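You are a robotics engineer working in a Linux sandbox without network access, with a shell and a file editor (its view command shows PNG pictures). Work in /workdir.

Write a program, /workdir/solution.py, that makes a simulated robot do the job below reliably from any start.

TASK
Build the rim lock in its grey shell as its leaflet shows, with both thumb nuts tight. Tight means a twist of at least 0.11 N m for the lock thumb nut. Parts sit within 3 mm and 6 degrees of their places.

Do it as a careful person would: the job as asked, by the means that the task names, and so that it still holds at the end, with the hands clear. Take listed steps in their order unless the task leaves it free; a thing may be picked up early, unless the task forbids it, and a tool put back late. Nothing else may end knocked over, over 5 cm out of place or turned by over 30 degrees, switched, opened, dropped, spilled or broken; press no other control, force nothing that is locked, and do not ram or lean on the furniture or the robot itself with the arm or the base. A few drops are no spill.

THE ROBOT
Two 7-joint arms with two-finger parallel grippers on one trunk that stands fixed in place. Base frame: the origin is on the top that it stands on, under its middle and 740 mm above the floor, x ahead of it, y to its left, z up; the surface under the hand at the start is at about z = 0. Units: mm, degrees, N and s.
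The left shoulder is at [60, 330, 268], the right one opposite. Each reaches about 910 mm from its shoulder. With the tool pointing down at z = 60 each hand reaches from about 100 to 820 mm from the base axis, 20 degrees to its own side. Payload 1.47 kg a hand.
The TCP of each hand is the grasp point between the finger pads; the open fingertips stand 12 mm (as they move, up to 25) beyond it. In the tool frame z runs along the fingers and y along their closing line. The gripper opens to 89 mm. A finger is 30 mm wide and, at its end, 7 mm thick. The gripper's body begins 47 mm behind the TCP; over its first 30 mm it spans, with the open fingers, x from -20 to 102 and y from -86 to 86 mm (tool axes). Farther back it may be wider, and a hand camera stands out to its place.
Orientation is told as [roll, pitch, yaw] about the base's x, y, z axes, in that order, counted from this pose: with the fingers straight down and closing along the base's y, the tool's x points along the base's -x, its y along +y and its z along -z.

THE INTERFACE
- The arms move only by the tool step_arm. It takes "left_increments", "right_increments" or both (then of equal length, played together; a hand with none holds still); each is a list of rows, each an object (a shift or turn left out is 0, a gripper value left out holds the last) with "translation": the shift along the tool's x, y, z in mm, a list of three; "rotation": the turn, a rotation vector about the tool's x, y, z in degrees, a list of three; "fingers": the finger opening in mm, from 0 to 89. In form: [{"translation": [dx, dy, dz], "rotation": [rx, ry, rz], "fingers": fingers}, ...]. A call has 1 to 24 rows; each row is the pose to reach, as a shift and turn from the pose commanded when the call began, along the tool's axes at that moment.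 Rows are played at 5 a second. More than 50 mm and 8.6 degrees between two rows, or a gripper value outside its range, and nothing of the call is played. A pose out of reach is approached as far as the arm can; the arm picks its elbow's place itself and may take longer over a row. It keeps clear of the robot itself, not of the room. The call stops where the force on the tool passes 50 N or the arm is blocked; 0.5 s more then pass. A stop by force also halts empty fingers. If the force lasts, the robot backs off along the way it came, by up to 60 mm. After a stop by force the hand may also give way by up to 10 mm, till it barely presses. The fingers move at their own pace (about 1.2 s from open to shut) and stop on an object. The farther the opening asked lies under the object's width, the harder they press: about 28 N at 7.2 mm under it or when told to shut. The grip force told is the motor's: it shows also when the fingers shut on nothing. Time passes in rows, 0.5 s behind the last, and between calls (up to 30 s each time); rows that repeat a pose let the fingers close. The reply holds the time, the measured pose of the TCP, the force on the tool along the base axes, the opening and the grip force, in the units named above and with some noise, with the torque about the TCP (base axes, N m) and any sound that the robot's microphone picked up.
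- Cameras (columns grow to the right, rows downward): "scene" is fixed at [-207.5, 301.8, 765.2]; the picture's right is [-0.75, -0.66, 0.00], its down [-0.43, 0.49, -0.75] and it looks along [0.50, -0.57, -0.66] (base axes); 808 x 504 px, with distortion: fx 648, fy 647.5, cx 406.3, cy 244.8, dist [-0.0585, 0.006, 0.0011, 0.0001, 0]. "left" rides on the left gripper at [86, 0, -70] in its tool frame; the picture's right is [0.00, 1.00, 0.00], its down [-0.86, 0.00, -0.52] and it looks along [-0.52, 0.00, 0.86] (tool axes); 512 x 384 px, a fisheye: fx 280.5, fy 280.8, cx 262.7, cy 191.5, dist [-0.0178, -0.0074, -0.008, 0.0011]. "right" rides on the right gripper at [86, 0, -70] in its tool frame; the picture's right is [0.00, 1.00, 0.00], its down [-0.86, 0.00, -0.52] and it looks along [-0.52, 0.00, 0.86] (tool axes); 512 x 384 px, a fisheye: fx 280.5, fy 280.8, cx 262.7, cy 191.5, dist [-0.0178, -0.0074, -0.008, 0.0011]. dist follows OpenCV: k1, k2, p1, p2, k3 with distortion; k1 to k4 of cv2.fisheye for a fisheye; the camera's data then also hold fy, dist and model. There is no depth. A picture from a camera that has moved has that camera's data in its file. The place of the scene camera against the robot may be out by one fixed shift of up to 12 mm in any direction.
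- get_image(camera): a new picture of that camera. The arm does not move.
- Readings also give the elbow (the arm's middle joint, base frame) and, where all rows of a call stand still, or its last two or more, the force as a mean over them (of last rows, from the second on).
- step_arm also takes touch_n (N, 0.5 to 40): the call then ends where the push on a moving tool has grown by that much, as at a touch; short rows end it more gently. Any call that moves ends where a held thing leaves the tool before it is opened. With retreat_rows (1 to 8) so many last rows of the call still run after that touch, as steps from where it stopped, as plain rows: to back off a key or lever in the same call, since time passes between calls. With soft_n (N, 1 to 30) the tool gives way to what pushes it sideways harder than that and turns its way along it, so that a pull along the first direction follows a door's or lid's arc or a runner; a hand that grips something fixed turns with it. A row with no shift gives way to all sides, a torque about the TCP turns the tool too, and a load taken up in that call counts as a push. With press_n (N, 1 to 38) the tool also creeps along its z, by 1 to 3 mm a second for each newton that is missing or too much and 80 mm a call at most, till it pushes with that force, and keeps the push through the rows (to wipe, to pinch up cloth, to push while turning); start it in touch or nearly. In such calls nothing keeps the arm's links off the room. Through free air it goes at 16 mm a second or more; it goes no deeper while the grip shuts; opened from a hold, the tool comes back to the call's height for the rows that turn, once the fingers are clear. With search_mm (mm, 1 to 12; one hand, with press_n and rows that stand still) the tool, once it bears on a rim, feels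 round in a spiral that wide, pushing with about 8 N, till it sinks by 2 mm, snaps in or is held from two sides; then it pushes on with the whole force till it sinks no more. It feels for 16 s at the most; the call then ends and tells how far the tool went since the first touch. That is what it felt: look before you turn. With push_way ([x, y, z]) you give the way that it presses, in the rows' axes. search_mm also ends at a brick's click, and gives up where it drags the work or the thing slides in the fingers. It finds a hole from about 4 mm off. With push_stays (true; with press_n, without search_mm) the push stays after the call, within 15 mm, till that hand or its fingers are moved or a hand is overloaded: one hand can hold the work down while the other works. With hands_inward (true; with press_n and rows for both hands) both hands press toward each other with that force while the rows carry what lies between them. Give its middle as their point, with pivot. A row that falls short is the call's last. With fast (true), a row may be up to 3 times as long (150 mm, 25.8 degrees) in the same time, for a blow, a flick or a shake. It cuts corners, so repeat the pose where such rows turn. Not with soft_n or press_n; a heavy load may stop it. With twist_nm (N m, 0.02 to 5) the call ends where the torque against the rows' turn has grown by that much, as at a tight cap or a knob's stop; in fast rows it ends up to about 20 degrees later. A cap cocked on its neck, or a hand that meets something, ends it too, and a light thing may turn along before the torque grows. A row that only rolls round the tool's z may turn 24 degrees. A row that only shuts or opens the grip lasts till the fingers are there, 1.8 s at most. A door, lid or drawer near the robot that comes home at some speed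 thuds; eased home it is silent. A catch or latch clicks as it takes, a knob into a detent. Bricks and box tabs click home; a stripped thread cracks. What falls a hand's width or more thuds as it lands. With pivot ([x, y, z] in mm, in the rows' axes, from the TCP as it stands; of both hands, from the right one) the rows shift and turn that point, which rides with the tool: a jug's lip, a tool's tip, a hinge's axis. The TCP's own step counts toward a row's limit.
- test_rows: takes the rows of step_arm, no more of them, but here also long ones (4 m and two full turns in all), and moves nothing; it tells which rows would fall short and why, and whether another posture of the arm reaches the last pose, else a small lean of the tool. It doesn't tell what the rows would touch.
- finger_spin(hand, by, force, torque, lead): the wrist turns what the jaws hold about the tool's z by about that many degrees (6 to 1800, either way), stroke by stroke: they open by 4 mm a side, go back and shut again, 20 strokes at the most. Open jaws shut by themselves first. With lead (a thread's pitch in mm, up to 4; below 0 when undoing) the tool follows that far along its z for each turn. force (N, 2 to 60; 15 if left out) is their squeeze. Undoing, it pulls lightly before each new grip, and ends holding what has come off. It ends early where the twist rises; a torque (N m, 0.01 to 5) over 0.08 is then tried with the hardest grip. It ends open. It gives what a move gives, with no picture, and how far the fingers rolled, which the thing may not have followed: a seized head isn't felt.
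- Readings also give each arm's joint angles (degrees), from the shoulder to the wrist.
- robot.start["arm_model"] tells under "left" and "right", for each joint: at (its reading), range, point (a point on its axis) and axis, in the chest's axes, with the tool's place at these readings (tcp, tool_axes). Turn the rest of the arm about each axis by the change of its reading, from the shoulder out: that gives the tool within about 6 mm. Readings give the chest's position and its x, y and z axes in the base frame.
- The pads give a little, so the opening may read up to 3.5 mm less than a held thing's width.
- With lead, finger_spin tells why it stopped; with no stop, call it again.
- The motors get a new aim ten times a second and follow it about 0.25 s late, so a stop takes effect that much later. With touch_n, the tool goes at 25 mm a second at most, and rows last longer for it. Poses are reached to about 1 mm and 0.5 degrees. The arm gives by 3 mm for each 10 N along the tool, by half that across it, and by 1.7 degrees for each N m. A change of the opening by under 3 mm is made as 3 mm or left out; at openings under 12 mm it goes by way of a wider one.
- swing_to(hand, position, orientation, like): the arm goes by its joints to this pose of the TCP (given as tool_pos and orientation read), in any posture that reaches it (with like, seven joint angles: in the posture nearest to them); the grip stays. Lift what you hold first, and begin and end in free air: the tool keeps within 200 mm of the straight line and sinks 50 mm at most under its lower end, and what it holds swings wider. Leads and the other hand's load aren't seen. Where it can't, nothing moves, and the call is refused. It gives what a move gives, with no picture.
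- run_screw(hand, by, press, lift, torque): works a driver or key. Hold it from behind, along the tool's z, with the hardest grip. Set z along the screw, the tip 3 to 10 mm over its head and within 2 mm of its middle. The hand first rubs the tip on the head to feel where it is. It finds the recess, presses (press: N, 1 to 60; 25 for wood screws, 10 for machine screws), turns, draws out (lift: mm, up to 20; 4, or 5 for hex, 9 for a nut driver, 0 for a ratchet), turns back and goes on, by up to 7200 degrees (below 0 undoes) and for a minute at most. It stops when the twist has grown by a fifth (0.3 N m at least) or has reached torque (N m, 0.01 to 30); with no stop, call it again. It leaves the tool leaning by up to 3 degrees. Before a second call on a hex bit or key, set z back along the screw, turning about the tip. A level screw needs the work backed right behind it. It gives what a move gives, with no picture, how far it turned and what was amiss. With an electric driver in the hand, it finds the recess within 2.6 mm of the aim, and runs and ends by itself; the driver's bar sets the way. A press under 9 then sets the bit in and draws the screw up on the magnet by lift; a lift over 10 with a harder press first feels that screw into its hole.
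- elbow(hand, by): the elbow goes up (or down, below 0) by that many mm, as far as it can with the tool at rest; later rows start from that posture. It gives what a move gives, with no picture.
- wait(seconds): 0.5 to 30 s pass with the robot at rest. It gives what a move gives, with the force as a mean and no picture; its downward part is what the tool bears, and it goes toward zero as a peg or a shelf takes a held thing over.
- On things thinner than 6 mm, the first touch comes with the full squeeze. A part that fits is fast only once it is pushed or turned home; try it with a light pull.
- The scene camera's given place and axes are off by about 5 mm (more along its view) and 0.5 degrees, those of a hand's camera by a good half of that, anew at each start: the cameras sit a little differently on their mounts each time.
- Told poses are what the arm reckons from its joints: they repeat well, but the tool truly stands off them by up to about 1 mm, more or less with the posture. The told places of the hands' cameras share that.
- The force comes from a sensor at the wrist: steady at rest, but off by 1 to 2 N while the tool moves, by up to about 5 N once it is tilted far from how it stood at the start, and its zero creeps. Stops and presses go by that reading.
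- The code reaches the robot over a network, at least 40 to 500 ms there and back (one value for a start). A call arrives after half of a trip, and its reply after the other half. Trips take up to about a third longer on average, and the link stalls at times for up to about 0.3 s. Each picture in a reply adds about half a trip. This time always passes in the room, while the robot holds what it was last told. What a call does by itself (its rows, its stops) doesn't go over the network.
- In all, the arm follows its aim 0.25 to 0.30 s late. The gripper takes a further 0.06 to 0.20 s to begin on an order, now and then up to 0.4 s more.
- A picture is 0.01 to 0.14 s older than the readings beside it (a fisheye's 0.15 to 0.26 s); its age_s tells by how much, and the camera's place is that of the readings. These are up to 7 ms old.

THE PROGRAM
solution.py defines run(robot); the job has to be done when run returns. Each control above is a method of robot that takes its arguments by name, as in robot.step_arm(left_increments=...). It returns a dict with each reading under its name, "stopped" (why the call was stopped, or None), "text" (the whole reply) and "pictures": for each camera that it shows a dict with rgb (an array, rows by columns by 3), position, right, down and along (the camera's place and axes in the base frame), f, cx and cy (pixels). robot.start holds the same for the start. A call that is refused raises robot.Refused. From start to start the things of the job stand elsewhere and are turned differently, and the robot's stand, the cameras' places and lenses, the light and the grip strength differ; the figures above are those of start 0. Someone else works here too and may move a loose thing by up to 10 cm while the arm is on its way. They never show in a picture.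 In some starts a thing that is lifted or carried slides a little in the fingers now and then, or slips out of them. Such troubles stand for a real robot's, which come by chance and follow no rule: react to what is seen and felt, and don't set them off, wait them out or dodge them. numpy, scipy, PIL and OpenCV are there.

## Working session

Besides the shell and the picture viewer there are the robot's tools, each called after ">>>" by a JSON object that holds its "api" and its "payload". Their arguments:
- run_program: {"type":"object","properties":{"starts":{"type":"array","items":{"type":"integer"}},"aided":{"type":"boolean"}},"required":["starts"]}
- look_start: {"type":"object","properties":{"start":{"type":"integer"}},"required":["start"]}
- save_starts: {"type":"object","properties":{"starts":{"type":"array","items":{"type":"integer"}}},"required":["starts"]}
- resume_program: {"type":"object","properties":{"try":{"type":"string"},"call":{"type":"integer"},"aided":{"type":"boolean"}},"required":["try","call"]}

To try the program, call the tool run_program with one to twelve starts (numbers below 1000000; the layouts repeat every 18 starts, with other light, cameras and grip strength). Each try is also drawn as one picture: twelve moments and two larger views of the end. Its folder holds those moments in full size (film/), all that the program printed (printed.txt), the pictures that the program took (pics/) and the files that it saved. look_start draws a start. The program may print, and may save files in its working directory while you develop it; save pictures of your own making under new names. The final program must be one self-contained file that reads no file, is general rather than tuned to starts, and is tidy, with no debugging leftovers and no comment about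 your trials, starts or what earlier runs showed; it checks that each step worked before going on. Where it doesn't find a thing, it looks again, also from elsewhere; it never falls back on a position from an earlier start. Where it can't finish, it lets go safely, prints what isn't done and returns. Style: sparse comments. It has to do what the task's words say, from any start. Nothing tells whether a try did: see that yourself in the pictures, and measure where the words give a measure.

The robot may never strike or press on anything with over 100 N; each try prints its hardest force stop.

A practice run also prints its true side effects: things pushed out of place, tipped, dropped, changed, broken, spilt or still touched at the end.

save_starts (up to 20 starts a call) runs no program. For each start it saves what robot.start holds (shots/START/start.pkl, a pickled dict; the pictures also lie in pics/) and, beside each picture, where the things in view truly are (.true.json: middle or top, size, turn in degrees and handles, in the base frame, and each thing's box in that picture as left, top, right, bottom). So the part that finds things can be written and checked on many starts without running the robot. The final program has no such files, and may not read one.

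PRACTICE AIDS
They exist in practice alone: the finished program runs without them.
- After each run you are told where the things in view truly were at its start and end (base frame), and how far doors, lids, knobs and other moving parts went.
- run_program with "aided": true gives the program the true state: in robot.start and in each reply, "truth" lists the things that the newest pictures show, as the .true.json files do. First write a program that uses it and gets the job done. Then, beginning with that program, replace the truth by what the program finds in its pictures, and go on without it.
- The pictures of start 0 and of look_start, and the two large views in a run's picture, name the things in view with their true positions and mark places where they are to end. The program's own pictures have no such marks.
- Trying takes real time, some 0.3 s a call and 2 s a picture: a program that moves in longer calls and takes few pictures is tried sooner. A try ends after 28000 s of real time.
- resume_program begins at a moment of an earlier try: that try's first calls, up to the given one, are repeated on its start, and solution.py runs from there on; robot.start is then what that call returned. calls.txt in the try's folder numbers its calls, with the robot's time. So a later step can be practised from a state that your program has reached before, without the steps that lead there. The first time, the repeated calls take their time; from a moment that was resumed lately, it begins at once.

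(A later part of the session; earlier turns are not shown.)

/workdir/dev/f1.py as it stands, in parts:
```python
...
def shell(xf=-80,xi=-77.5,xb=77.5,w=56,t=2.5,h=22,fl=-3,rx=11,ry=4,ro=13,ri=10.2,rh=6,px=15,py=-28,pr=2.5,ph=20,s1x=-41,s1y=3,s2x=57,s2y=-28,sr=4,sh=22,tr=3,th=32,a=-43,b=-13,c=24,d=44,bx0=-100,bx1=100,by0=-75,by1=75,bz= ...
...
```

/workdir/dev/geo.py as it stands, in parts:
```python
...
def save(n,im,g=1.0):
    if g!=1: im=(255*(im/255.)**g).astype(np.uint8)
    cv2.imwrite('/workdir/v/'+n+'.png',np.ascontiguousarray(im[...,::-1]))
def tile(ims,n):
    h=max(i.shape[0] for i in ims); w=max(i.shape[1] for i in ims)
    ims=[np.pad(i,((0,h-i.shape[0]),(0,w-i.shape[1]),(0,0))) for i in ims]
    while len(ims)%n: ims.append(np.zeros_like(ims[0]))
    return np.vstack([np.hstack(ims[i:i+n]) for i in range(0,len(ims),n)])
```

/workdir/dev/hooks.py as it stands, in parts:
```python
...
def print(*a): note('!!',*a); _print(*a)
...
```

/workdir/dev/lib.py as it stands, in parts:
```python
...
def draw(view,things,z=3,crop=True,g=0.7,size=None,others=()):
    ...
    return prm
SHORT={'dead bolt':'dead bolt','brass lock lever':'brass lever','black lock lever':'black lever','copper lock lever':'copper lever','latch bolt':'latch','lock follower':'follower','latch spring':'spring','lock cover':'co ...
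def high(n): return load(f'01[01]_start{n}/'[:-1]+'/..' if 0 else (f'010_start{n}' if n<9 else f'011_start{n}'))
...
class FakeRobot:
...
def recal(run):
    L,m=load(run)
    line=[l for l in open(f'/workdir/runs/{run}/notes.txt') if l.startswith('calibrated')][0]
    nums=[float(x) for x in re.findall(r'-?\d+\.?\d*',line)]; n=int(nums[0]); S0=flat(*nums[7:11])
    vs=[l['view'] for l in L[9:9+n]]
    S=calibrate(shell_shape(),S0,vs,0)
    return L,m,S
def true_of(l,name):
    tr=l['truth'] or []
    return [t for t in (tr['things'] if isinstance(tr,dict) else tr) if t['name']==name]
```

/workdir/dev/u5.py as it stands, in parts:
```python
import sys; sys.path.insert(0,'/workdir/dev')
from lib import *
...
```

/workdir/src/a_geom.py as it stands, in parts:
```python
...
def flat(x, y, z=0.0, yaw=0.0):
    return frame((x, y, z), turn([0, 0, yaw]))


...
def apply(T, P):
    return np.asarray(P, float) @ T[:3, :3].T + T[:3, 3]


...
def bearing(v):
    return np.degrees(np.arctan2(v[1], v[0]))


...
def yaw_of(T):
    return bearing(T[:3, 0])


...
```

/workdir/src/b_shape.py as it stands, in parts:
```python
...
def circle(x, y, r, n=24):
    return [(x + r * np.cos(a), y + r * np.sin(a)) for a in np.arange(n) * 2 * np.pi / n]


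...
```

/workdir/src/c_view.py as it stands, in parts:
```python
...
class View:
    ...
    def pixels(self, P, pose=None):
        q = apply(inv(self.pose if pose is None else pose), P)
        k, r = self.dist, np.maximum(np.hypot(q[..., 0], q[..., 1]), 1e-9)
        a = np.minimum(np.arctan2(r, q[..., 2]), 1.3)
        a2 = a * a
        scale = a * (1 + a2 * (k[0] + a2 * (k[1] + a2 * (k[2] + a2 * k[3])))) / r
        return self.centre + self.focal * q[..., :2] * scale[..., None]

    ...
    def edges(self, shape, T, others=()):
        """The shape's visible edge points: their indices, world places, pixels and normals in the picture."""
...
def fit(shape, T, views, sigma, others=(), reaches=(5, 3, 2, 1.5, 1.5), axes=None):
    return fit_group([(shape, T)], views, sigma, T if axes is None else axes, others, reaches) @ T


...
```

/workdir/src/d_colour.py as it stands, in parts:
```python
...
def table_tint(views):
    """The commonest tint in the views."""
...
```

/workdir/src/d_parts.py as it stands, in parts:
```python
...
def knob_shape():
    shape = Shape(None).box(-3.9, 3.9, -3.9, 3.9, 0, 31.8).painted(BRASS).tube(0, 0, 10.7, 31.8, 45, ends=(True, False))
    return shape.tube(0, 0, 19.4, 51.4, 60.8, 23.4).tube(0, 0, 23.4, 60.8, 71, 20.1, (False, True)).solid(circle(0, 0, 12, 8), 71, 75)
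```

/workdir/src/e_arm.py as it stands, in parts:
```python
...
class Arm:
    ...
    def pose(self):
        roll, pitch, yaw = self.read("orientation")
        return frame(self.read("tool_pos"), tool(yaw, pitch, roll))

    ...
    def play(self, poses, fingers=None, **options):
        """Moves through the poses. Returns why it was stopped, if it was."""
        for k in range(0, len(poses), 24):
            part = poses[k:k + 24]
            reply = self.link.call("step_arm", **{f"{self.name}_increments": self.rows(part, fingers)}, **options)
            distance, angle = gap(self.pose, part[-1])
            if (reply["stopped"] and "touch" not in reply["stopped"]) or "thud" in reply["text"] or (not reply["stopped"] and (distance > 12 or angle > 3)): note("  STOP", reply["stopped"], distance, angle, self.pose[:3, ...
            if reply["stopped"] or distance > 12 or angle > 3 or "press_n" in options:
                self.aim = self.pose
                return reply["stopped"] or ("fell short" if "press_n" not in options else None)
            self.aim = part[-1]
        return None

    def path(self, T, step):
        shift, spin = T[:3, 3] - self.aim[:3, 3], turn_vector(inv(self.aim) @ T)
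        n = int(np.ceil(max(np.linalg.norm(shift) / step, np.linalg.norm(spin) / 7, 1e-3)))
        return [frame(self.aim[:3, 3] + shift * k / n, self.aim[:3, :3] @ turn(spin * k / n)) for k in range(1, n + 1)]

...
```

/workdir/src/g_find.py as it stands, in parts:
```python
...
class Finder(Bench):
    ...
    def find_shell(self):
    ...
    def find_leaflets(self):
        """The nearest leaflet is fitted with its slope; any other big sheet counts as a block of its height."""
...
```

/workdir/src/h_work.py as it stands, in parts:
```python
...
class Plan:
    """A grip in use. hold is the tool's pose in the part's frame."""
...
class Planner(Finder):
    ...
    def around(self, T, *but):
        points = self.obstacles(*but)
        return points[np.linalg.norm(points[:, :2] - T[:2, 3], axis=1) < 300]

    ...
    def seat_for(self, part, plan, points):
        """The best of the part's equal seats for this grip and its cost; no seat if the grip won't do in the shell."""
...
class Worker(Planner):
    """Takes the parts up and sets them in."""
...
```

```bash
cd /workdir; f(){ cut -c1-170 runs/018_start$1/notes.txt | grep -v "^    shell\|in hand 0.*False\|recognise\|floor T"; }; for n in 1 2 4 5; do echo "### $n"; f $n | grep -A30 "== follower" | sed '/== cover/,$d' | grep "gripped\|check\|plan\|down"; f $n | grep "== knob" -A30 | grep "gripped\|check\|plan\|down"; f $n | grep "STOP\|True \["; done
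```

```text
### 1
  plan (180 0) cost 15.15 opening 28.30 seat False
  gripped (0.27 -0.01 -0.00 0.00 0.00 -0.37) 0.76 [#78 d [0.7 1.3 0.2] dyaw -0 tilt 0/0.0]
  put down (144.43 38.87) -0.10
  plan (0 0) cost 1.40 opening 28.30 seat True
  gripped (0.11 -0.06 -0.00 0.00 0.00 -0.17) 0.69 [#83 d [-0.1  0.6  0.1] dyaw -0 tilt 0/0.0]
  down (0 0 0) 0.16 (-0.39 -0.07) (0.10 -0.40 0.50)
  check (-0.24 -0.63 0.41 0.01 -0.26 -0.88) 1.06 (0.81 170) [#88 true [360.0, -262.0, 32.0] yaw -90.0 tilt 0 | est [ 359.1 -262.5   32. ] -90.8]
  plan (285 0) cost 0.02 opening 56.80 seat True
  gripped (-0.27 -0.26 0.00 0.00 0.00 -6.92) 0.66 [#122 d [0.6 0.7 0. ] dyaw -104 tilt 0/0.0]
  down (0 0 0) 13.42 (0.60 0.14) (0.40 0.20 0.10)
  down (0 0 0) 13.32 (0.36 -0.06) (0.10 0.10 0.20)
  down (0 0 7) -0.28 (0.15 0.09) (0.80 0.80 0.00)
  check (-0.58 0.04 -0.45 0.58 0.33 -0.01) 1.64 (0.76 264) [#127 true [353.0, -262.0, 64.0] yaw -98.0 tilt 0 | est [ 352.3 -262.6   63.7] -0.8]
  STOP stopped in row 6 (right hand): the force on the tool changed by as much as was asked; the commanded pose now lies on the row's line, as far along as the tool got 5
  STOP stopped in row 15 (right hand): the force on the tool changed by as much as was asked; the commanded pose now lies on the row's line, as far along as the tool got 
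  STOP stopped in row 3 (right hand): the force on the tool changed by as much as was asked; the commanded pose now lies on the row's line, as far along as the tool got 3
  STOP stopped in row 9 (right hand): the force on the tool changed by as much as was asked; the commanded pose now lies on the row's line, as far along as the tool got 1
  STOP stopped in row 3 (right hand): the force on the tool changed by as much as was asked; the commanded pose now lies on the row's line, as far along as the tool got 3
  STOP stopped in row 9 (right hand): the force on the tool changed by as much as was asked; the commanded pose now lies on the row's line, as far along as the tool got 9
  STOP stopped in row 3 (right hand): the force on the tool changed by as much as was asked; the commanded pose now lies on the row's line, as far along as the tool got 3
  STOP stopped in row 8 (right hand): the force on the tool changed by as much as was asked; the commanded pose now lies on the row's line, as far along as the tool got 5
  STOP stopped in row 2 (right hand): the force on the tool changed by as much as was asked; the commanded pose now lies on the row's line, as far along as the tool got 4
  STOP stopped in row 4 (right hand): the force on the tool changed by as much as was asked; the commanded pose now lies on the row's line, as far along as the tool got 2
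  STOP stopped in row 3 (right hand): the force on the tool changed by as much as was asked; the commanded pose now lies on the row's line, as far along as the tool got 2
  STOP stopped in row 11 (right hand): the force on the tool changed by as much as was asked; the commanded pose now lies on the row's line, as far along as the tool got 
  STOP stopped in row 4 (right hand): the force on the tool changed by as much as was asked; the commanded pose now lies on the row's line, as far along as the tool got 3
  STOP stopped in row 5 (right hand): the force on the tool changed by as much as was asked; the commanded pose now lies on the row's line, as far along as the tool got 0
  STOP stopped in row 7 (right hand): the force on the tool changed by as much as was asked; the commanded pose now lies on the row's line, as far along as the tool got 5
  STOP stopped in row 2 (right hand): the force on the tool changed by as much as was asked; the commanded pose now lies on the row's line, as far along as the tool got 5
  STOP stopped in row 14 (right hand): the force on the tool changed by as much as was asked; the commanded pose now lies on the row's line, as far along as the tool got 
  STOP stopped in row 6 (right hand): the force on the tool changed by as much as was asked; the commanded pose now lies on the row's line, as far along as the tool got 0
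  STOP stopped in row 7 (right hand): the force on the tool changed by as much as was asked; the commanded pose now lies on the row's line, as far along as the tool got 4
  STOP stopped in row 2 (right hand): the force on the tool changed by as much as was asked; the commanded pose now lies on the row's line, as far along as the tool got 4
  STOP stopped in row 14 (right hand): the force on the tool changed by as much as was asked; the commanded pose now lies on the row's line, as far along as the tool got 
  STOP stopped in row 3 (right hand): the force on the tool changed by as much as was asked; the commanded pose now lies on the row's line, as far along as the tool got 3
    in hand 0 0.68 0.68 (0.40 -0.01 0.02 -0.83 -0.79 -3.11) True [#93 d [ 0.1  0.1 -0.4] dyaw -0 tilt 1/1.3]
  STOP stopped in row 10 (right hand): the force on the tool changed by as much as was asked; the commanded pose now lies on the row's line, as far along as the tool got 
  STOP stopped in row 6 (right hand): the force on the tool changed by as much as was asked; the commanded pose now lies on the row's line, as far along as the tool got 0
  STOP stopped in row 7 (right hand): the force on the tool changed by as much as was asked; the commanded pose now lies on the row's line, as far along as the tool got 5
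  STOP stopped in row 2 (right hand): the force on the tool changed by as much as was asked; the commanded pose now lies on the row's line, as far along as the tool got 3
  STOP stopped in row 6 (right hand): the force on the tool changed by as much as was asked; the commanded pose now lies on the row's line, as far along as the tool got 8
  STOP stopped in row 6 (right hand): the force on the tool changed by as much as was asked; the commanded pose now lies on the row's line, as far along as the tool got 0
  STOP stopped in row 7 (right hand): the force on the tool changed by as much as was asked; the commanded pose now lies on the row's line, as far along as the tool got 8
  STOP stopped in row 14 (right hand): the force on the tool changed by as much as was asked; the commanded pose now lies on the row's line, as far along as the tool got 
  STOP stopped in row 3 (right hand): the force on the tool changed by as much as was asked; the commanded pose now lies on the row's line, as far along as the tool got 1
  STOP stopped in row 10 (right hand): the force on the tool changed by as much as was asked; the commanded pose now lies on the row's line, as far along as the tool got 
### 2
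  plan (90 -12) cost 18.24 opening 41.30 seat False
  gripped (0.10 0.40 0.00 0.00 -0.00 -0.34) 0.60 [#85 d [1.5 0.6 0.4] dyaw 1 tilt 0/0.0]
  put down (212.23 -673.87) -0.04
  plan (0 0) cost 0.32 opening 28.30 seat True
  gripped (0.27 -0.13 -0.00 0.00 0.00 0.18) 0.70 [#90 d [ 0.5 -1.3  0.2] dyaw -1 tilt 0/0.0]
  down (0 0 0) -0.18 (0.14 0.08) (-0.30 -0.30 0.70)
  check (0.25 0.17 0.55 0.20 -0.23 -1.35) 1.07 (0.81 170) [#94 true [361.0, -262.0, 32.0] yaw -91.0 tilt 0 | est [ 360.  -262.8   32.3] -91.2]
  plan (195 0) cost 0.04 opening 56.80 seat True
  gripped (0.05 -0.37 -0.00 0.00 0.00 -6.06) 0.62 [#130 d [0.9 0.6 0.1] dyaw 84 tilt 0/0.0]
  down (0 0 0) -0.62 (-0.04 -0.30) (0.50 -0.50 -0.20)
  check (0.19 0.13 -0.57 0.10 -0.31 -0.00) 1.64 (0.76 263) [#134 true [354.0, -262.0, 64.0] yaw 173.0 tilt 0 | est [ 353.3 -262.6   63.8] 88.8]
  STOP stopped in row 6 (right hand): the force on the tool changed by as much as was asked; the commanded pose now lies on the row's line, as far along as the tool got 6
  STOP stopped in row 3 (right hand): the force on the tool changed by as much as was asked; the commanded pose now lies on the row's line, as far along as the tool got 3
  STOP stopped in row 8 (right hand): the force on the tool changed by as much as was asked; the commanded pose now lies on the row's line, as far along as the tool got 5
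  STOP stopped in row 14 (right hand): the force on the tool changed by as much as was asked; the commanded pose now lies on the row's line, as far along as the tool got 
  STOP stopped in row 2 (right hand): the force on the tool changed by as much as was asked; the commanded pose now lies on the row's line, as far along as the tool got 3
  STOP stopped in row 9 (right hand): the force on the tool changed by as much as was asked; the commanded pose now lies on the row's line, as far along as the tool got 1
  STOP stopped in row 6 (right hand): the force on the tool changed by as much as was asked; the commanded pose now lies on the row's line, as far along as the tool got 0
  STOP stopped in row 9 (right hand): the force on the tool changed by as much as was asked; the commanded pose now lies on the row's line, as far along as the tool got 9
  STOP stopped in row 3 (right hand): the force on the tool changed by as much as was asked; the commanded pose now lies on the row's line, as far along as the tool got 3
  STOP stopped in row 9 (right hand): the force on the tool changed by as much as was asked; the commanded pose now lies on the row's line, as far along as the tool got 5
  STOP stopped in row 2 (right hand): the force on the tool changed by as much as was asked; the commanded pose now lies on the row's line, as far along as the tool got 4
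  STOP stopped in row 4 (right hand): the force on the tool changed by as much as was asked; the commanded pose now lies on the row's line, as far along as the tool got 2
  STOP stopped in row 13 (right hand): the force on the tool changed by as much as was asked; the commanded pose now lies on the row's line, as far along as the tool got 
  STOP stopped in row 2 (right hand): the force on the tool changed by as much as was asked; the commanded pose now lies on the row's line, as far along as the tool got 3
  STOP stopped in row 8 (right hand): the force on the tool changed by as much as was asked; the commanded pose now lies on the row's line, as far along as the tool got 5
  STOP stopped in row 2 (right hand): the force on the tool changed by as much as was asked; the commanded pose now lies on the row's line, as far along as the tool got 4
  STOP stopped in row 12 (right hand): the force on the tool changed by as much as was asked; the commanded pose now lies on the row's line, as far along as the tool got 
  STOP stopped in row 3 (right hand): the force on the tool changed by as much as was asked; the commanded pose now lies on the row's line, as far along as the tool got 9
  STOP stopped in row 7 (right hand): the force on the tool changed by as much as was asked; the commanded pose now lies on the row's line, as far along as the tool got 3
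  STOP stopped in row 3 (right hand): the force on the tool changed by as much as was asked; the commanded pose now lies on the row's line, as far along as the tool got 4
  STOP stopped in row 7 (right hand): the force on the tool changed by as much as was asked; the commanded pose now lies on the row's line, as far along as the tool got 5
  STOP stopped in row 3 (right hand): the force on the tool changed by as much as was asked; the commanded pose now lies on the row's line, as far along as the tool got 3
  STOP stopped in row 15 (right hand): the force on the tool changed by as much as was asked; the commanded pose now lies on the row's line, as far along as the tool got 
  STOP stopped in row 3 (right hand): the force on the tool changed by as much as was asked; the commanded pose now lies on the row's line, as far along as the tool got 3
  STOP stopped in row 11 (right hand): the force on the tool changed by as much as was asked; the commanded pose now lies on the row's line, as far along as the tool got 
  STOP stopped in row 2 (right hand): the force on the tool changed by as much as was asked; the commanded pose now lies on the row's line, as far along as the tool got 4
  STOP stopped in row 7 (right hand): the force on the tool changed by as much as was asked; the commanded pose now lies on the row's line, as far along as the tool got 5
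  STOP stopped in row 5 (right hand): the force on the tool changed by as much as was asked; the commanded pose now lies on the row's line, as far along as the tool got 0
  STOP stopped in row 7 (right hand): the force on the tool changed by as much as was asked; the commanded pose now lies on the row's line, as far along as the tool got 9
  STOP stopped in row 3 (right hand): the force on the tool changed by as much as was asked; the commanded pose now lies on the row's line, as far along as the tool got 3
  STOP stopped in row 7 (right hand): the force on the tool changed by as much as was asked; the commanded pose now lies on the row's line, as far along as the tool got 8
  STOP stopped in row 21 (right hand): the force on the tool changed by as much as was asked; the commanded pose now lies on the row's line, as far along as the tool got 
### 4
  plan (0 0) cost 3.26 opening 28.30 seat True
  gripped (-0.04 -0.70 -0.00 0.00 0.00 -0.49) 0.65 [#76 d [0.4 0.5 0.4] dyaw 1 tilt 0/0.0]
  down (0 0 0) -0.21 (0.19 -0.39) (-0.50 -0.20 0.60)
  check (-0.03 0.43 0.14 -0.16 -0.29 -1.19) 0.96 (0.69 170) [#80 true [361.0, -262.0, 32.0] yaw -89.0 tilt 0 | est [ 360.3 -262.7   31.6] -91.7]
  plan (285 -12) cost 3.00 opening 56.80 seat True
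  gripped (0.24 -0.34 -0.00 -0.00 -0.00 -2.16) 0.57 [#119 d [ 0.7 -0.3  0.2] dyaw -109 tilt 1/0.0]
  down (0 0 0) 13.89 (-2.74 0.06) (0.20 -0.40 0.60)
  down (0 0 0) 13.79 (-2.44 0.14) (-0.30 -0.20 0.60)
  down (0 0 7) 12.79 (-2.95 0.33) (0.30 -0.40 -1.20)
  down (0 0 7) -0.11 (0.28 0.36) (0.30 -0.80 0.60)
  check (0.54 0.41 -0.19 0.80 -0.33 0.01) 1.56 (0.68 260) [#125 true [354.0, -262.0, 64.0] yaw -103.0 tilt 0 | est [ 354.1 -262.4   63.6] -1.7]
  STOP stopped in row 6 (right hand): the force on the tool changed by as much as was asked; the commanded pose now lies on the row's line, as far along as the tool got 5
  STOP stopped in row 6 (right hand): the force on the tool changed by as much as was asked; the commanded pose now lies on the row's line, as far along as the tool got 1
  STOP stopped in row 10 (right hand): the force on the tool changed by as much as was asked; the commanded pose now lies on the row's line, as far along as the tool got 
  STOP stopped in row 3 (right hand): the force on the tool changed by as much as was asked; the commanded pose now lies on the row's line, as far along as the tool got 3
  STOP stopped in row 9 (right hand): the force on the tool changed by as much as was asked; the commanded pose now lies on the row's line, as far along as the tool got 1
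  STOP stopped in row 6 (right hand): the force on the tool changed by as much as was asked; the commanded pose now lies on the row's line, as far along as the tool got 0
  STOP stopped in row 9 (right hand): the force on the tool changed by as much as was asked; the commanded pose now lies on the row's line, as far along as the tool got 9
  STOP stopped in row 2 (right hand): the force on the tool changed by as much as was asked; the commanded pose now lies on the row's line, as far along as the tool got 3
  STOP stopped in row 9 (right hand): the force on the tool changed by as much as was asked; the commanded pose now lies on the row's line, as far along as the tool got 6
  STOP stopped in row 2 (right hand): the force on the tool changed by as much as was asked; the commanded pose now lies on the row's line, as far along as the tool got 4
    in hand 0 0.65 0.65 (-1.21 -0.02 0.23 -0.00 -0.87 -0.10) True [#60 d [0.8 0.  1.4] dyaw -0 tilt 0/0.8]
  STOP stopped in row 4 (right hand): the force on the tool changed by as much as was asked; the commanded pose now lies on the row's line, as far along as the tool got 2
  STOP stopped in row 13 (right hand): the force on the tool changed by as much as was asked; the commanded pose now lies on the row's line, as far along as the tool got 
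  STOP stopped in row 6 (right hand): the force on the tool changed by as much as was asked; the commanded pose now lies on the row's line, as far along as the tool got 0
  STOP stopped in row 14 (right hand): the force on the tool changed by as much as was asked; the commanded pose now lies on the row's line, as far along as the tool got 
  STOP stopped in row 2 (right hand): the force on the tool changed by as much as was asked; the commanded pose now lies on the row's line, as far along as the tool got 4
  STOP stopped in row 14 (right hand): the force on the tool changed by as much as was asked; the commanded pose now lies on the row's line, as far along as the tool got 
  STOP stopped in row 4 (right hand): the force on the tool changed by as much as was asked; the commanded pose now lies on the row's line, as far along as the tool got 3
  STOP stopped in row 11 (right hand): the force on the tool changed by as much as was asked; the commanded pose now lies on the row's line, as far along as the tool got 
  STOP stopped in row 3 (right hand): the force on the tool changed by as much as was asked; the commanded pose now lies on the row's line, as far along as the tool got 4
  STOP stopped in row 7 (right hand): the force on the tool changed by as much as was asked; the commanded pose now lies on the row's line, as far along as the tool got 7
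  STOP stopped in row 3 (right hand): the force on the tool changed by as much as was asked; the commanded pose now lies on the row's line, as far along as the tool got 3
  STOP stopped in row 2 (right hand): the force on the tool changed by as much as was asked; the commanded pose now lies on the row's line, as far along as the tool got 3
  STOP stopped in row 7 (right hand): the force on the tool changed by as much as was asked; the commanded pose now lies on the row's line, as far along as the tool got 4
  STOP stopped in row 3 (right hand): the force on the tool changed by as much as was asked; the commanded pose now lies on the row's line, as far along as the tool got 3
  STOP stopped in row 6 (right hand): the force on the tool changed by as much as was asked; the commanded pose now lies on the row's line, as far along as the tool got 8
  STOP stopped in row 13 (right hand): the force on the tool changed by as much as was asked; the commanded pose now lies on the row's line, as far along as the tool got 
  STOP stopped in row 3 (right hand): the force on the tool changed by as much as was asked; the commanded pose now lies on the row's line, as far along as the tool got 1
  STOP stopped in row 4 (right hand): the force on the tool changed by as much as was asked; the commanded pose now lies on the row's line, as far along as the tool got 1
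  STOP stopped in row 9 (right hand): the force on the tool changed by as much as was asked; the commanded pose now lies on the row's line, as far along as the tool got 2
### 5
  plan (0 0) cost 1.14 opening 28.30 seat True
  gripped (0.17 -0.84 -0.00 0.00 0.00 -1.00) 0.60 [#79 d [-1.3  0.4  0. ] dyaw -0 tilt 0/0.0]
  down (0 0 0) 0.07 (0.19 0.44) (-0.10 0.10 0.60)
  check (0.09 0.16 -0.04 -0.37 -0.21 -1.70) 1.15 (0.80 171) [#84 true [362.0, 61.0, 32.0] yaw 0.0 tilt 0 | est [362.8  60.4  31.7] -1.8]
  plan (255 0) cost 0.10 opening 56.80 seat True
  gripped (0.13 -0.01 -0.00 0.00 0.00 0.23) 0.61 [#120 d [ 0.1 -0.2  0.1] dyaw -1 tilt 0/0.0]
  down (0 0 0) 0.00 (0.11 -0.07) (-0.30 0.10 0.70)
  check (-0.13 0.09 -0.35 0.36 -0.11 -0.00) 1.57 (0.72 271) [#125 true [362.0, 54.0, 64.0] yaw 87.0 tilt 0 | est [362.6  53.8  63.6] 88.2]
  STOP stopped in row 6 (right hand): the force on the tool changed by as much as was asked; the commanded pose now lies on the row's line, as far along as the tool got 6
  STOP stopped in row 14 (right hand): the force on the tool changed by as much as was asked; the commanded pose now lies on the row's line, as far along as the tool got 
  STOP stopped in row 2 (right hand): the force on the tool changed by as much as was asked; the commanded pose now lies on the row's line, as far along as the tool got 4
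  STOP stopped in row 8 (right hand): the force on the tool changed by as much as was asked; the commanded pose now lies on the row's line, as far along as the tool got 1
  STOP stopped in row 2 (right hand): the force on the tool changed by as much as was asked; the commanded pose now lies on the row's line, as far along as the tool got 4
  STOP stopped in row 8 (right hand): the force on the tool changed by as much as was asked; the commanded pose now lies on the row's line, as far along as the tool got 9
  STOP stopped in row 2 (right hand): the force on the tool changed by as much as was asked; the commanded pose now lies on the row's line, as far along as the tool got 3
  STOP stopped in row 3 (right hand): the force on the tool changed by as much as was asked; the commanded pose now lies on the row's line, as far along as the tool got 3
  STOP stopped in row 8 (right hand): the force on the tool changed by as much as was asked; the commanded pose now lies on the row's line, as far along as the tool got 6
  STOP stopped in row 5 (right hand): the force on the tool changed by as much as was asked; the commanded pose now lies on the row's line, as far along as the tool got 0
  STOP stopped in row 14 (right hand): the force on the tool changed by as much as was asked; the commanded pose now lies on the row's line, as far along as the tool got 
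  STOP stopped in row 6 (right hand): the force on the tool changed by as much as was asked; the commanded pose now lies on the row's line, as far along as the tool got 0
  STOP stopped in row 14 (right hand): the force on the tool changed by as much as was asked; the commanded pose now lies on the row's line, as far along as the tool got 
  STOP stopped in row 3 (right hand): the force on the tool changed by as much as was asked; the commanded pose now lies on the row's line, as far along as the tool got 4
  STOP stopped in row 15 (right hand): the force on the tool changed by as much as was asked; the commanded pose now lies on the row's line, as far along as the tool got 
  STOP stopped in row 3 (right hand): the force on the tool changed by as much as was asked; the commanded pose now lies on the row's line, as far along as the tool got 3
  STOP stopped in row 8 (right hand): the force on the tool changed by as much as was asked; the commanded pose now lies on the row's line, as far along as the tool got 5
  STOP stopped in row 2 (right hand): the force on the tool changed by as much as was asked; the commanded pose now lies on the row's line, as far along as the tool got 2
    in hand 0 0.70 0.70 (0.52 0.70 -0.66 0.98 0.68 -1.39) True [#94 d [-0.1  1.4 -0.8] dyaw -0 tilt 1/0.9]
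  STOP stopped in row 4 (right hand): the force on the tool changed by as much as was asked; the commanded pose now lies on the row's line, as far along as the tool got 1
  STOP stopped in row 3 (right hand): the force on the tool changed by as much as was asked; the commanded pose now lies on the row's line, as far along as the tool got 1
  STOP stopped in row 4 (right hand): the force on the tool changed by as much as was asked; the commanded pose now lies on the row's line, as far along as the tool got 1
  STOP stopped in row 7 (right hand): the force on the tool changed by as much as was asked; the commanded pose now lies on the row's line, as far along as the tool got 8
  STOP stopped in row 4 (right hand): the force on the tool changed by as much as was asked; the commanded pose now lies on the row's line, as far along as the tool got 5
  STOP stopped in row 6 (right hand): the force on the tool changed by as much as was asked; the commanded pose now lies on the row's line, as far along as the tool got 0
  STOP stopped in row 5 (right hand): the force on the tool changed by as much as was asked; the commanded pose now lies on the row's line, as far along as the tool got 1
  STOP stopped in row 5 (right hand): the force on the tool changed by as much as was asked; the commanded pose now lies on the row's line, as far along as the tool got 8
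  STOP stopped in row 2 (right hand): the force on the tool changed by as much as was asked; the commanded pose now lies on the row's line, as far along as the tool got 3
  STOP stopped in row 7 (right hand): the force on the tool changed by as much as was asked; the commanded pose now lies on the row's line, as far along as the tool got 8
  STOP stopped in row 21 (right hand): the force on the tool changed by as much as was asked; the commanded pose now lies on the row's line, as far along as the tool got 
```

```bash
cd /workdir; f(){ cut -c1-190 runs/018_start$1/notes.txt | grep -v "^    shell\|in hand 0.*False\|floor T"; }; echo "### 6"; f 6 | sed -n '/== black/,$p' | head -24;  echo "### 7"; f 7 | head -22; echo "### 8"; f 8 | sed -n '/== latch spring/,$p' | head -22; echo "### 9"; f 9 | head -24
```

```text
### 6
== black lever 362.80 49
  recognise ((1.33 272.31 -127.23 15.58) (0.83 268.20 -125.21 -0.38))
  plan (90 0) cost 1.64 opening 34.30 seat True
  pick 1.30 [#51 true [273.0, -127.0, 18.0] yaw -93.0 tilt 0 | est [ 272.3 -127.2   17.1] -92.7]
  STOP stopped in row 3 (right hand): the force on the tool changed by as much as was asked; the commanded pose now lies on the row's line, as far along as the tool got 3.69 0.49 (272.40 -12
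  width 24.00
  gripped (-0.00 -0.16 0.00 0.00 0.00 0.31) 0.74 [#52 d [0.8 0.5 0.6] dyaw 0 tilt 0/0.0]
  SWING STOP stopped (right hand): the held thing left the tool; the commanded pose is now the measured one (322.00 -341.60 92.20) 13.40 ()
!! stopped on the way; trying again
  recognise ((0.89 306.93 -257.76 -0.37) (0.87 286.00 -278.87 -0.36))
spotted (black lever) missing
!! there is no place from which to see it; trying again
spotted () missing
!! there is no place from which to see it; trying again
!! there is no place from which to see it; trying again
!! there is no place from which to see it; trying again
!! there is no place from which to see it; trying again
!! there is no place from which to see it; trying again
!! there is no place from which to see it; trying again
!! Not done: the black lever is not in its place.
### 7
  STOP stopped in row 6 (right hand): the force on the tool changed by as much as was asked; the commanded pose now lies on the row's line, as far along as the tool got 5.19 0.36 (300.00 -40
floor -0.66 (-0.94 -0.37 1.99 -0.12 0.35 -0.00)
calibrated 10 (-0.94 -0.67 2.55 -0.13 0.35 -0.01) (299.49 -350.08 22.04) -89.96 (0.75 7914)
spotted () missing
== dead bolt 93.40 19
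  recognise ((1.56 339.59 -95.17 -0.00) (0.35 281.03 -124.68 0.43))
  plan (180 0) cost 15.01 opening 49.00 seat False
  pick 1.70 [#21 true [340.0, -95.0, 9.0] yaw 116.0 tilt 0 | est [339.5 -95.    8.2] 115.7]
  width 30.80
!! the dead bolt is not between the fingers; trying again
  recognise ((1.47 337.91 -176.52 0.38) (0.33 281.13 -124.36 0.48))
  recognise ((1.53 337.88 -176.37 0.48) (0.29 280.90 -127.98 0.22))
  plan (270 0) cost 16.14 opening 37.80 seat False
  pick 1.45 [#26 true [338.0, -176.0, 9.0] yaw 109.0 tilt 0 | est [ 337.8 -176.2    8.7] 109.3]
  STOP stopped in row 3 (right hand): the force on the tool changed by as much as was asked; the commanded pose now lies on the row's line, as far along as the tool got 3.32 0.28 (347.30 -20
  width 28.10
  gripped (0.04 -0.27 -0.00 0.00 0.00 0.34) 0.67 [#27 d [0.5 0.4 0.8] dyaw -1 tilt 0/0.0]
  STOP stopped in row 8 (right hand): the force on the tool changed by as much as was asked; the commanded pose now lies on the row's line, as far along as the tool got 5.02 0.38 (151.50 12.
  put down (155.97 39.85) 0.06
  recognise ((1.66 156.34 40.40 -0.06) (0.34 288.51 136.94 0.06))
  plan (270 0) cost 15.00 opening 37.80 seat False
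  pick 1.58 [#31 true [156.0, 41.0, 9.0] yaw 80.0 tilt 0 | est [156.4  40.5   8.2] 80.1]
### 8
== latch spring 404.80 61
  recognise ((1.55 136.54 -244.38 0.26) (0.72 158.05 -230.69 0.37))
  plan (270 -32) cost 23.08 opening 19.70 seat False
  pick 1.42 [#63 true [137.0, -244.0, 5.0] yaw -172.0 tilt 0 | est [ 136.5 -244.4    5.1] 9.1]
  STOP stopped in row 6 (right hand): the force on the tool changed by as much as was asked; the commanded pose now lies on the row's line, as far along as the tool got 1.35 0.39 (142.90 -24
  width 8.80
  gripped (0.12 -0.23 0.00 -0.00 -0.00 0.76) 0.58 [#64 d [ 0.8  0.2 -0.1] dyaw 179 tilt 0/0.0]
  STOP stopped in row 8 (right hand): the force on the tool changed by as much as was asked; the commanded pose now lies on the row's line, as far along as the tool got 4.83 0.03 (139.30 46.
  put down (138.00 40.00) 0.01
  STOP None 30.77 0.10 (141.60 55.10 48.50) 19.60 ()
  STOP None 72.98 0.10 (141.60 55.00 48.30) 88.90 ()
!! stopped on the way; trying again
  STOP None 48.00 0.00 (141.60 55.00 48.30) 88.90 ()
  STOP None 73.08 0.00 (141.60 55.00 48.30) 88.90 ()
!! stopped on the way; trying again
  STOP None 48.00 0.00 (141.60 55.00 48.30) 88.90 ()
  STOP None 73.08 0.00 (141.60 55.00 48.30) 88.90 ()
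!! stopped on the way; trying again
  STOP None 48.00 0.00 (141.60 55.00 48.30) 88.90 ()
  STOP None 73.08 0.00 (141.60 55.00 48.30) 88.90 ()
!! stopped on the way; trying again
  STOP None 48.00 0.00 (141.60 55.00 48.30) 88.90 ()
### 9
  STOP stopped in row 5 (right hand): the force on the tool changed by as much as was asked; the commanded pose now lies on the row's line, as far along as the tool got 6.58 0.20 (349.80 -49
floor 0.36 (0.78 -0.45 -3.43 0.07 -0.09 0.03)
calibrated 11 (0.78 -0.27 -3.74 0.08 -0.09 0.03) (350.18 -449.97 22.24) -90.19 (0.76 8895)
spotted (follower) missing
== dead bolt 88.60 20
  recognise ((1.67 427.74 -47.65 0.35) (0.95 355.49 67.01 0.29))
  plan (0 0) cost 1.03 opening 49.00 seat True
  pick 1.70 [#22 true [428.0, -48.0, 9.0] yaw 29.0 tilt 0 | est [427.9 -47.6   8.6] 28.6]
  width 30.80
!! the dead bolt is not between the fingers; trying again
  recognise ((1.61 361.82 -43.38 0.25) (0.95 355.49 66.93 0.29))
  recognise ((1.67 361.72 -43.52 0.34) (0.66 457.67 90.55 0.30))
  plan (270 0) cost 15.12 opening 37.80 seat False
  pick 1.57 [#27 true [362.0, -44.0, 9.0] yaw 17.0 tilt 0 | est [361.9 -43.5   8.6] 17.1]
  STOP stopped in row 3 (right hand): the force on the tool changed by as much as was asked; the commanded pose now lies on the row's line, as far along as the tool got 3.64 0.58 (335.30 -52
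  width 28.10
  gripped (0.20 -0.64 -0.00 0.00 0.00 0.18) 0.58 [#28 d [ 0.2 -0.   0.6] dyaw -0 tilt 0/0.0]
  STOP stopped in row 7 (right hand): the force on the tool changed by as much as was asked; the commanded pose now lies on the row's line, as far along as the tool got 5.93 0.36 (80.40 112.
  put down (101.89 129.90) 0.24
  recognise ((1.60 101.15 130.84 -0.00) (0.26 216.68 117.84 0.25))
  plan (0 0) cost 0.30 opening 49.00 seat True
!! no clear way; trying again
  recognise ((1.60 101.20 130.75 0.22) (0.22 220.43 165.99 0.25))
  plan (270 0) cost 15.35 opening 37.80 seat False
```

```bash
cd /workdir && sed -i 's/"touch" not in reply\["stopped"\]/"changed by" not in reply["stopped"]/' src/e_arm.py && cat > dev/u6.py <<'E'
import sys; sys.path.insert(0,'/workdir/dev')
from lib import *
sh=knob_shape(); ims=[]
for run in ('018_start1','018_start4'):
    L,m,S=recal(run)
    idx=[i for i,l in enumerate(L) if l['tag']=='knob'][:6]
    for i in idx:
        t=true_of(L[i],'door knob')[0]; v=L[i]['view']
        T=flat(t['centre'][0],t['centre'][1],t['centre'][2]-37.5,t['yaw'])
        T=fit(sh,T,[v],(2,2,0.3,0,0,0))
        c=v.pixels(apply(T,(0,0,18))); r=int(26*280/np.linalg.norm(v.eye-T[:3,3]))
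        im=draw(v,[],z=1,crop=False) if 0 else None
        z=400/(2*r); x0,y0=int(c[0]-r),int(c[1]-r)
        im=cv2.resize((255*(v.rgb[y0:y0+2*r,x0:x0+2*r]/255.)**.7).astype(np.uint8),None,fx=z,fy=z,interpolation=cv2.INTER_CUBIC)
        for u,w in (v.edges(sh,T)[2]-(x0,y0)+0.5)*z-0.5: cv2.circle(im,(int(u),int(w)),1,(255,0,255),-1)
        if i!=idx[1]: ims.append(im)
        print(run,i,t['yaw'],round(bearing(v.eye-T[:3,3])-t['yaw'])%90)
save('a',tile(ims,5))
E
python dev/u6.py; cat > dev/u7.py <<'E'
import sys; sys.path.insert(0,'/workdir/dev')
from lib import *
note=lambda *a:0
for n in range(18):
    L,m=high(n); w=Worker(FakeRobot(n)); w.views=[l['view'] for l in L if l['hand']=='right']; w.tint=table_tint(w.views)
    w.find_shell(); w.find_leaflets(); out=[]
    pts=w.around(w.shell.pose)
    for p in w.parts:
        g=p.grips[0]; ok=[e for e in g.turns if w.seat_for(p,Plan(g,e,0,0),pts)[0] is not None]
        out.append(len(ok))
        p.pose=w.shell.pose@p.seat; pts=w.around(w.shell.pose)
    print(n,w.shell.pose[:2,3].round(),round(yaw_of(w.shell.pose)),out)
E
python dev/u7.py
```

```text
018_start1 119 -85.0 49
018_start1 120 -85.0 49
018_start1 121 -85.0 38
018_start1 122 -85.0 36
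018_start1 123 -105.0 37
018_start1 124 -105.0 37
018_start4 116 -74.0 19
018_start4 117 -74.0 52
018_start4 118 -74.0 36
018_start4 119 -74.0 37
018_start4 120 -110.0 37
018_start4 121 -110.0 36
0 [ 355. -251.] -90 [2, 2, 2, 2, 2, 2, 1, 20, 24, 24, 24]
1 [ 349. -251.] -90 [2, 2, 2, 2, 2, 2, 1, 20, 24, 24, 24]
2 [ 349. -251.] -90 [2, 2, 2, 2, 2, 2, 1, 20, 24, 24, 24]
3 [ 350. -247.] -90 [2, 2, 2, 2, 2, 2, 1, 20, 24, 24, 24]
4 [ 352. -248.] -90 [2, 2, 2, 2, 2, 2, 1, 20, 24, 24, 24]
5 [349.  46.] 0 [2, 2, 2, 2, 2, 2, 2, 20, 24, 24, 24]
6 [ 348. -353.] -90 [1, 2, 2, 2, 2, 2, 1, 20, 24, 24, 24]
7 [ 300. -349.] -90 [0, 0, 0, 0, 2, 2, 1, 20, 24, 24, 24]
8 [ 349. -251.] -90 [2, 2, 2, 2, 2, 2, 1, 20, 24, 24, 24]
9 [ 349. -449.] -90 [1, 2, 2, 2, 2, 2, 1, 21, 24, 24, 24]
10 [ 354. -248.] -90 [2, 2, 2, 2, 2, 2, 1, 20, 24, 24, 24]
11 [ 351. -250.] -90 [2, 2, 2, 2, 2, 2, 1, 20, 24, 24, 24]
12 [ 352. -250.] -90 [2, 2, 2, 2, 2, 2, 1, 20, 24, 24, 24]
13 [ 349. -353.] -90 [1, 2, 2, 2, 2, 2, 1, 20, 24, 24, 24]
14 [ 348. -350.] -90 [1, 2, 2, 2, 2, 2, 1, 20, 24, 24, 24]
15 [ 353. -350.] -90 [1, 2, 2, 2, 2, 2, 1, 20, 24, 24, 24]
16 [ 348. -248.] -90 [2, 2, 2, 2, 2, 2, 1, 20, 24, 24, 24]
17 [ 350. -251.] -90 [2, 2, 2, 2, 2, 2, 1, 20, 24, 24, 24]
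```

View /workdir/v/a.png

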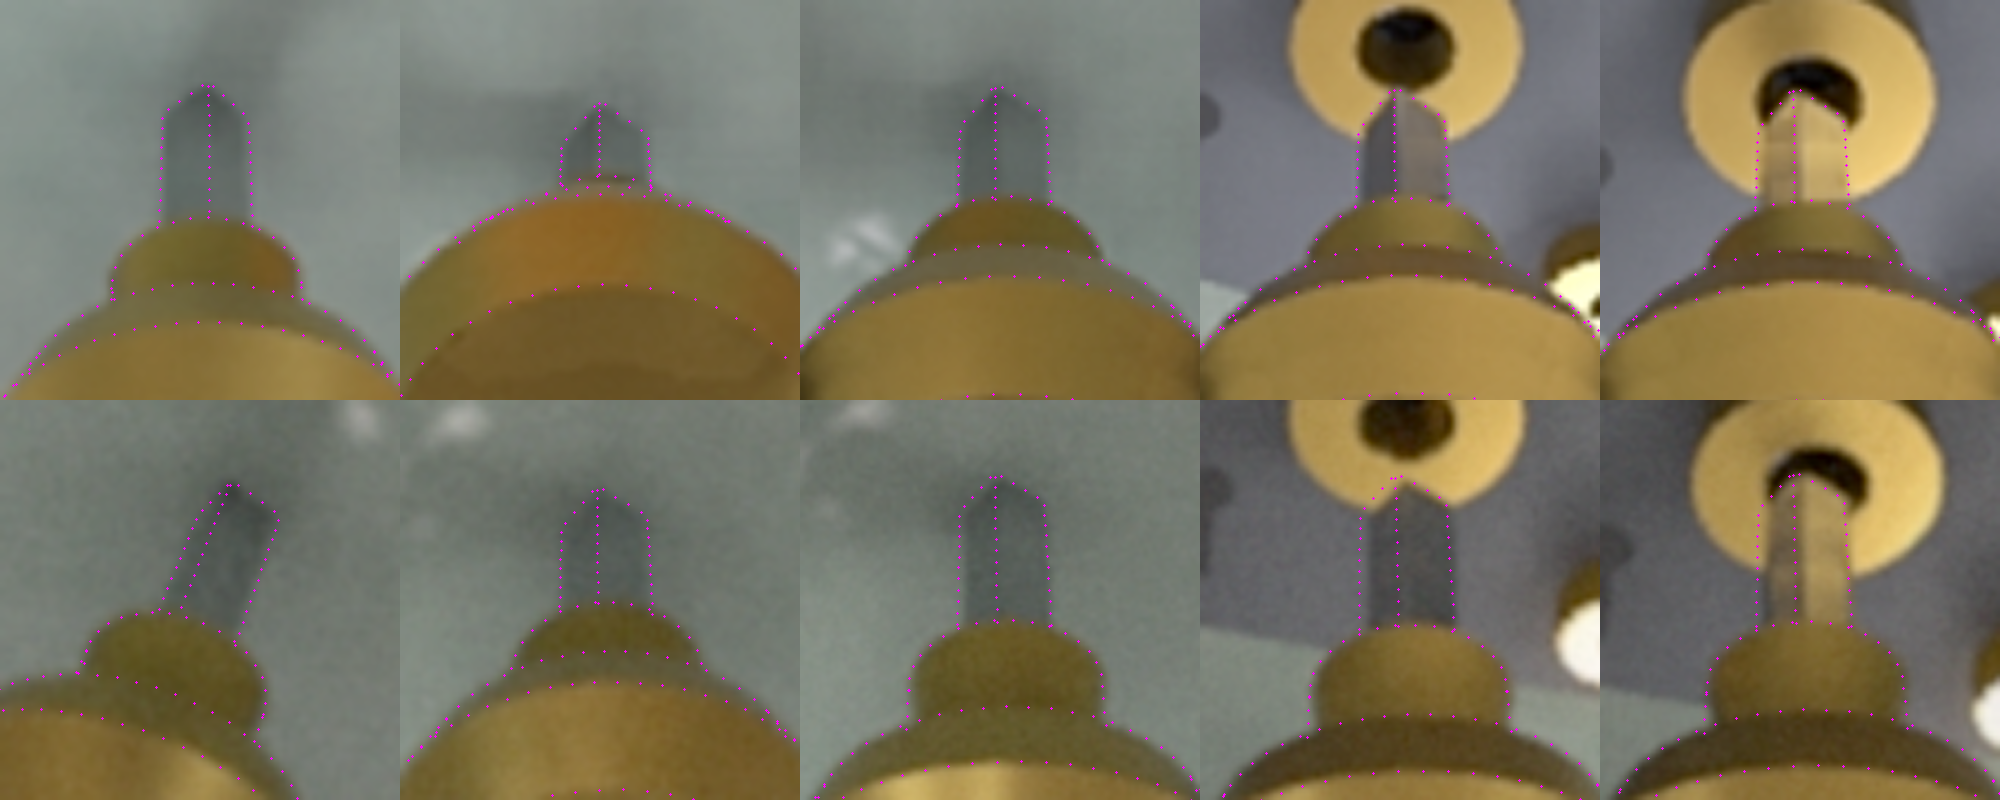

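```bash
cd /workdir; ls; wc -l src/*.py dev/hooks.py dev/lib.py
```

```text
build.sh
dev
pics
runs
shots
solution.py
src
start0
v
   97 src/a_geom.py
  130 src/b_shape.py
  217 src/c_view.py
  135 src/d_colour.py
   88 src/d_parts.py
   79 src/d_table.py
  147 src/e_arm.py
  131 src/f_bench.py
  177 src/g_find.py
  354 src/h_work.py
   33 dev/hooks.py
   77 dev/lib.py
 1665 total
```

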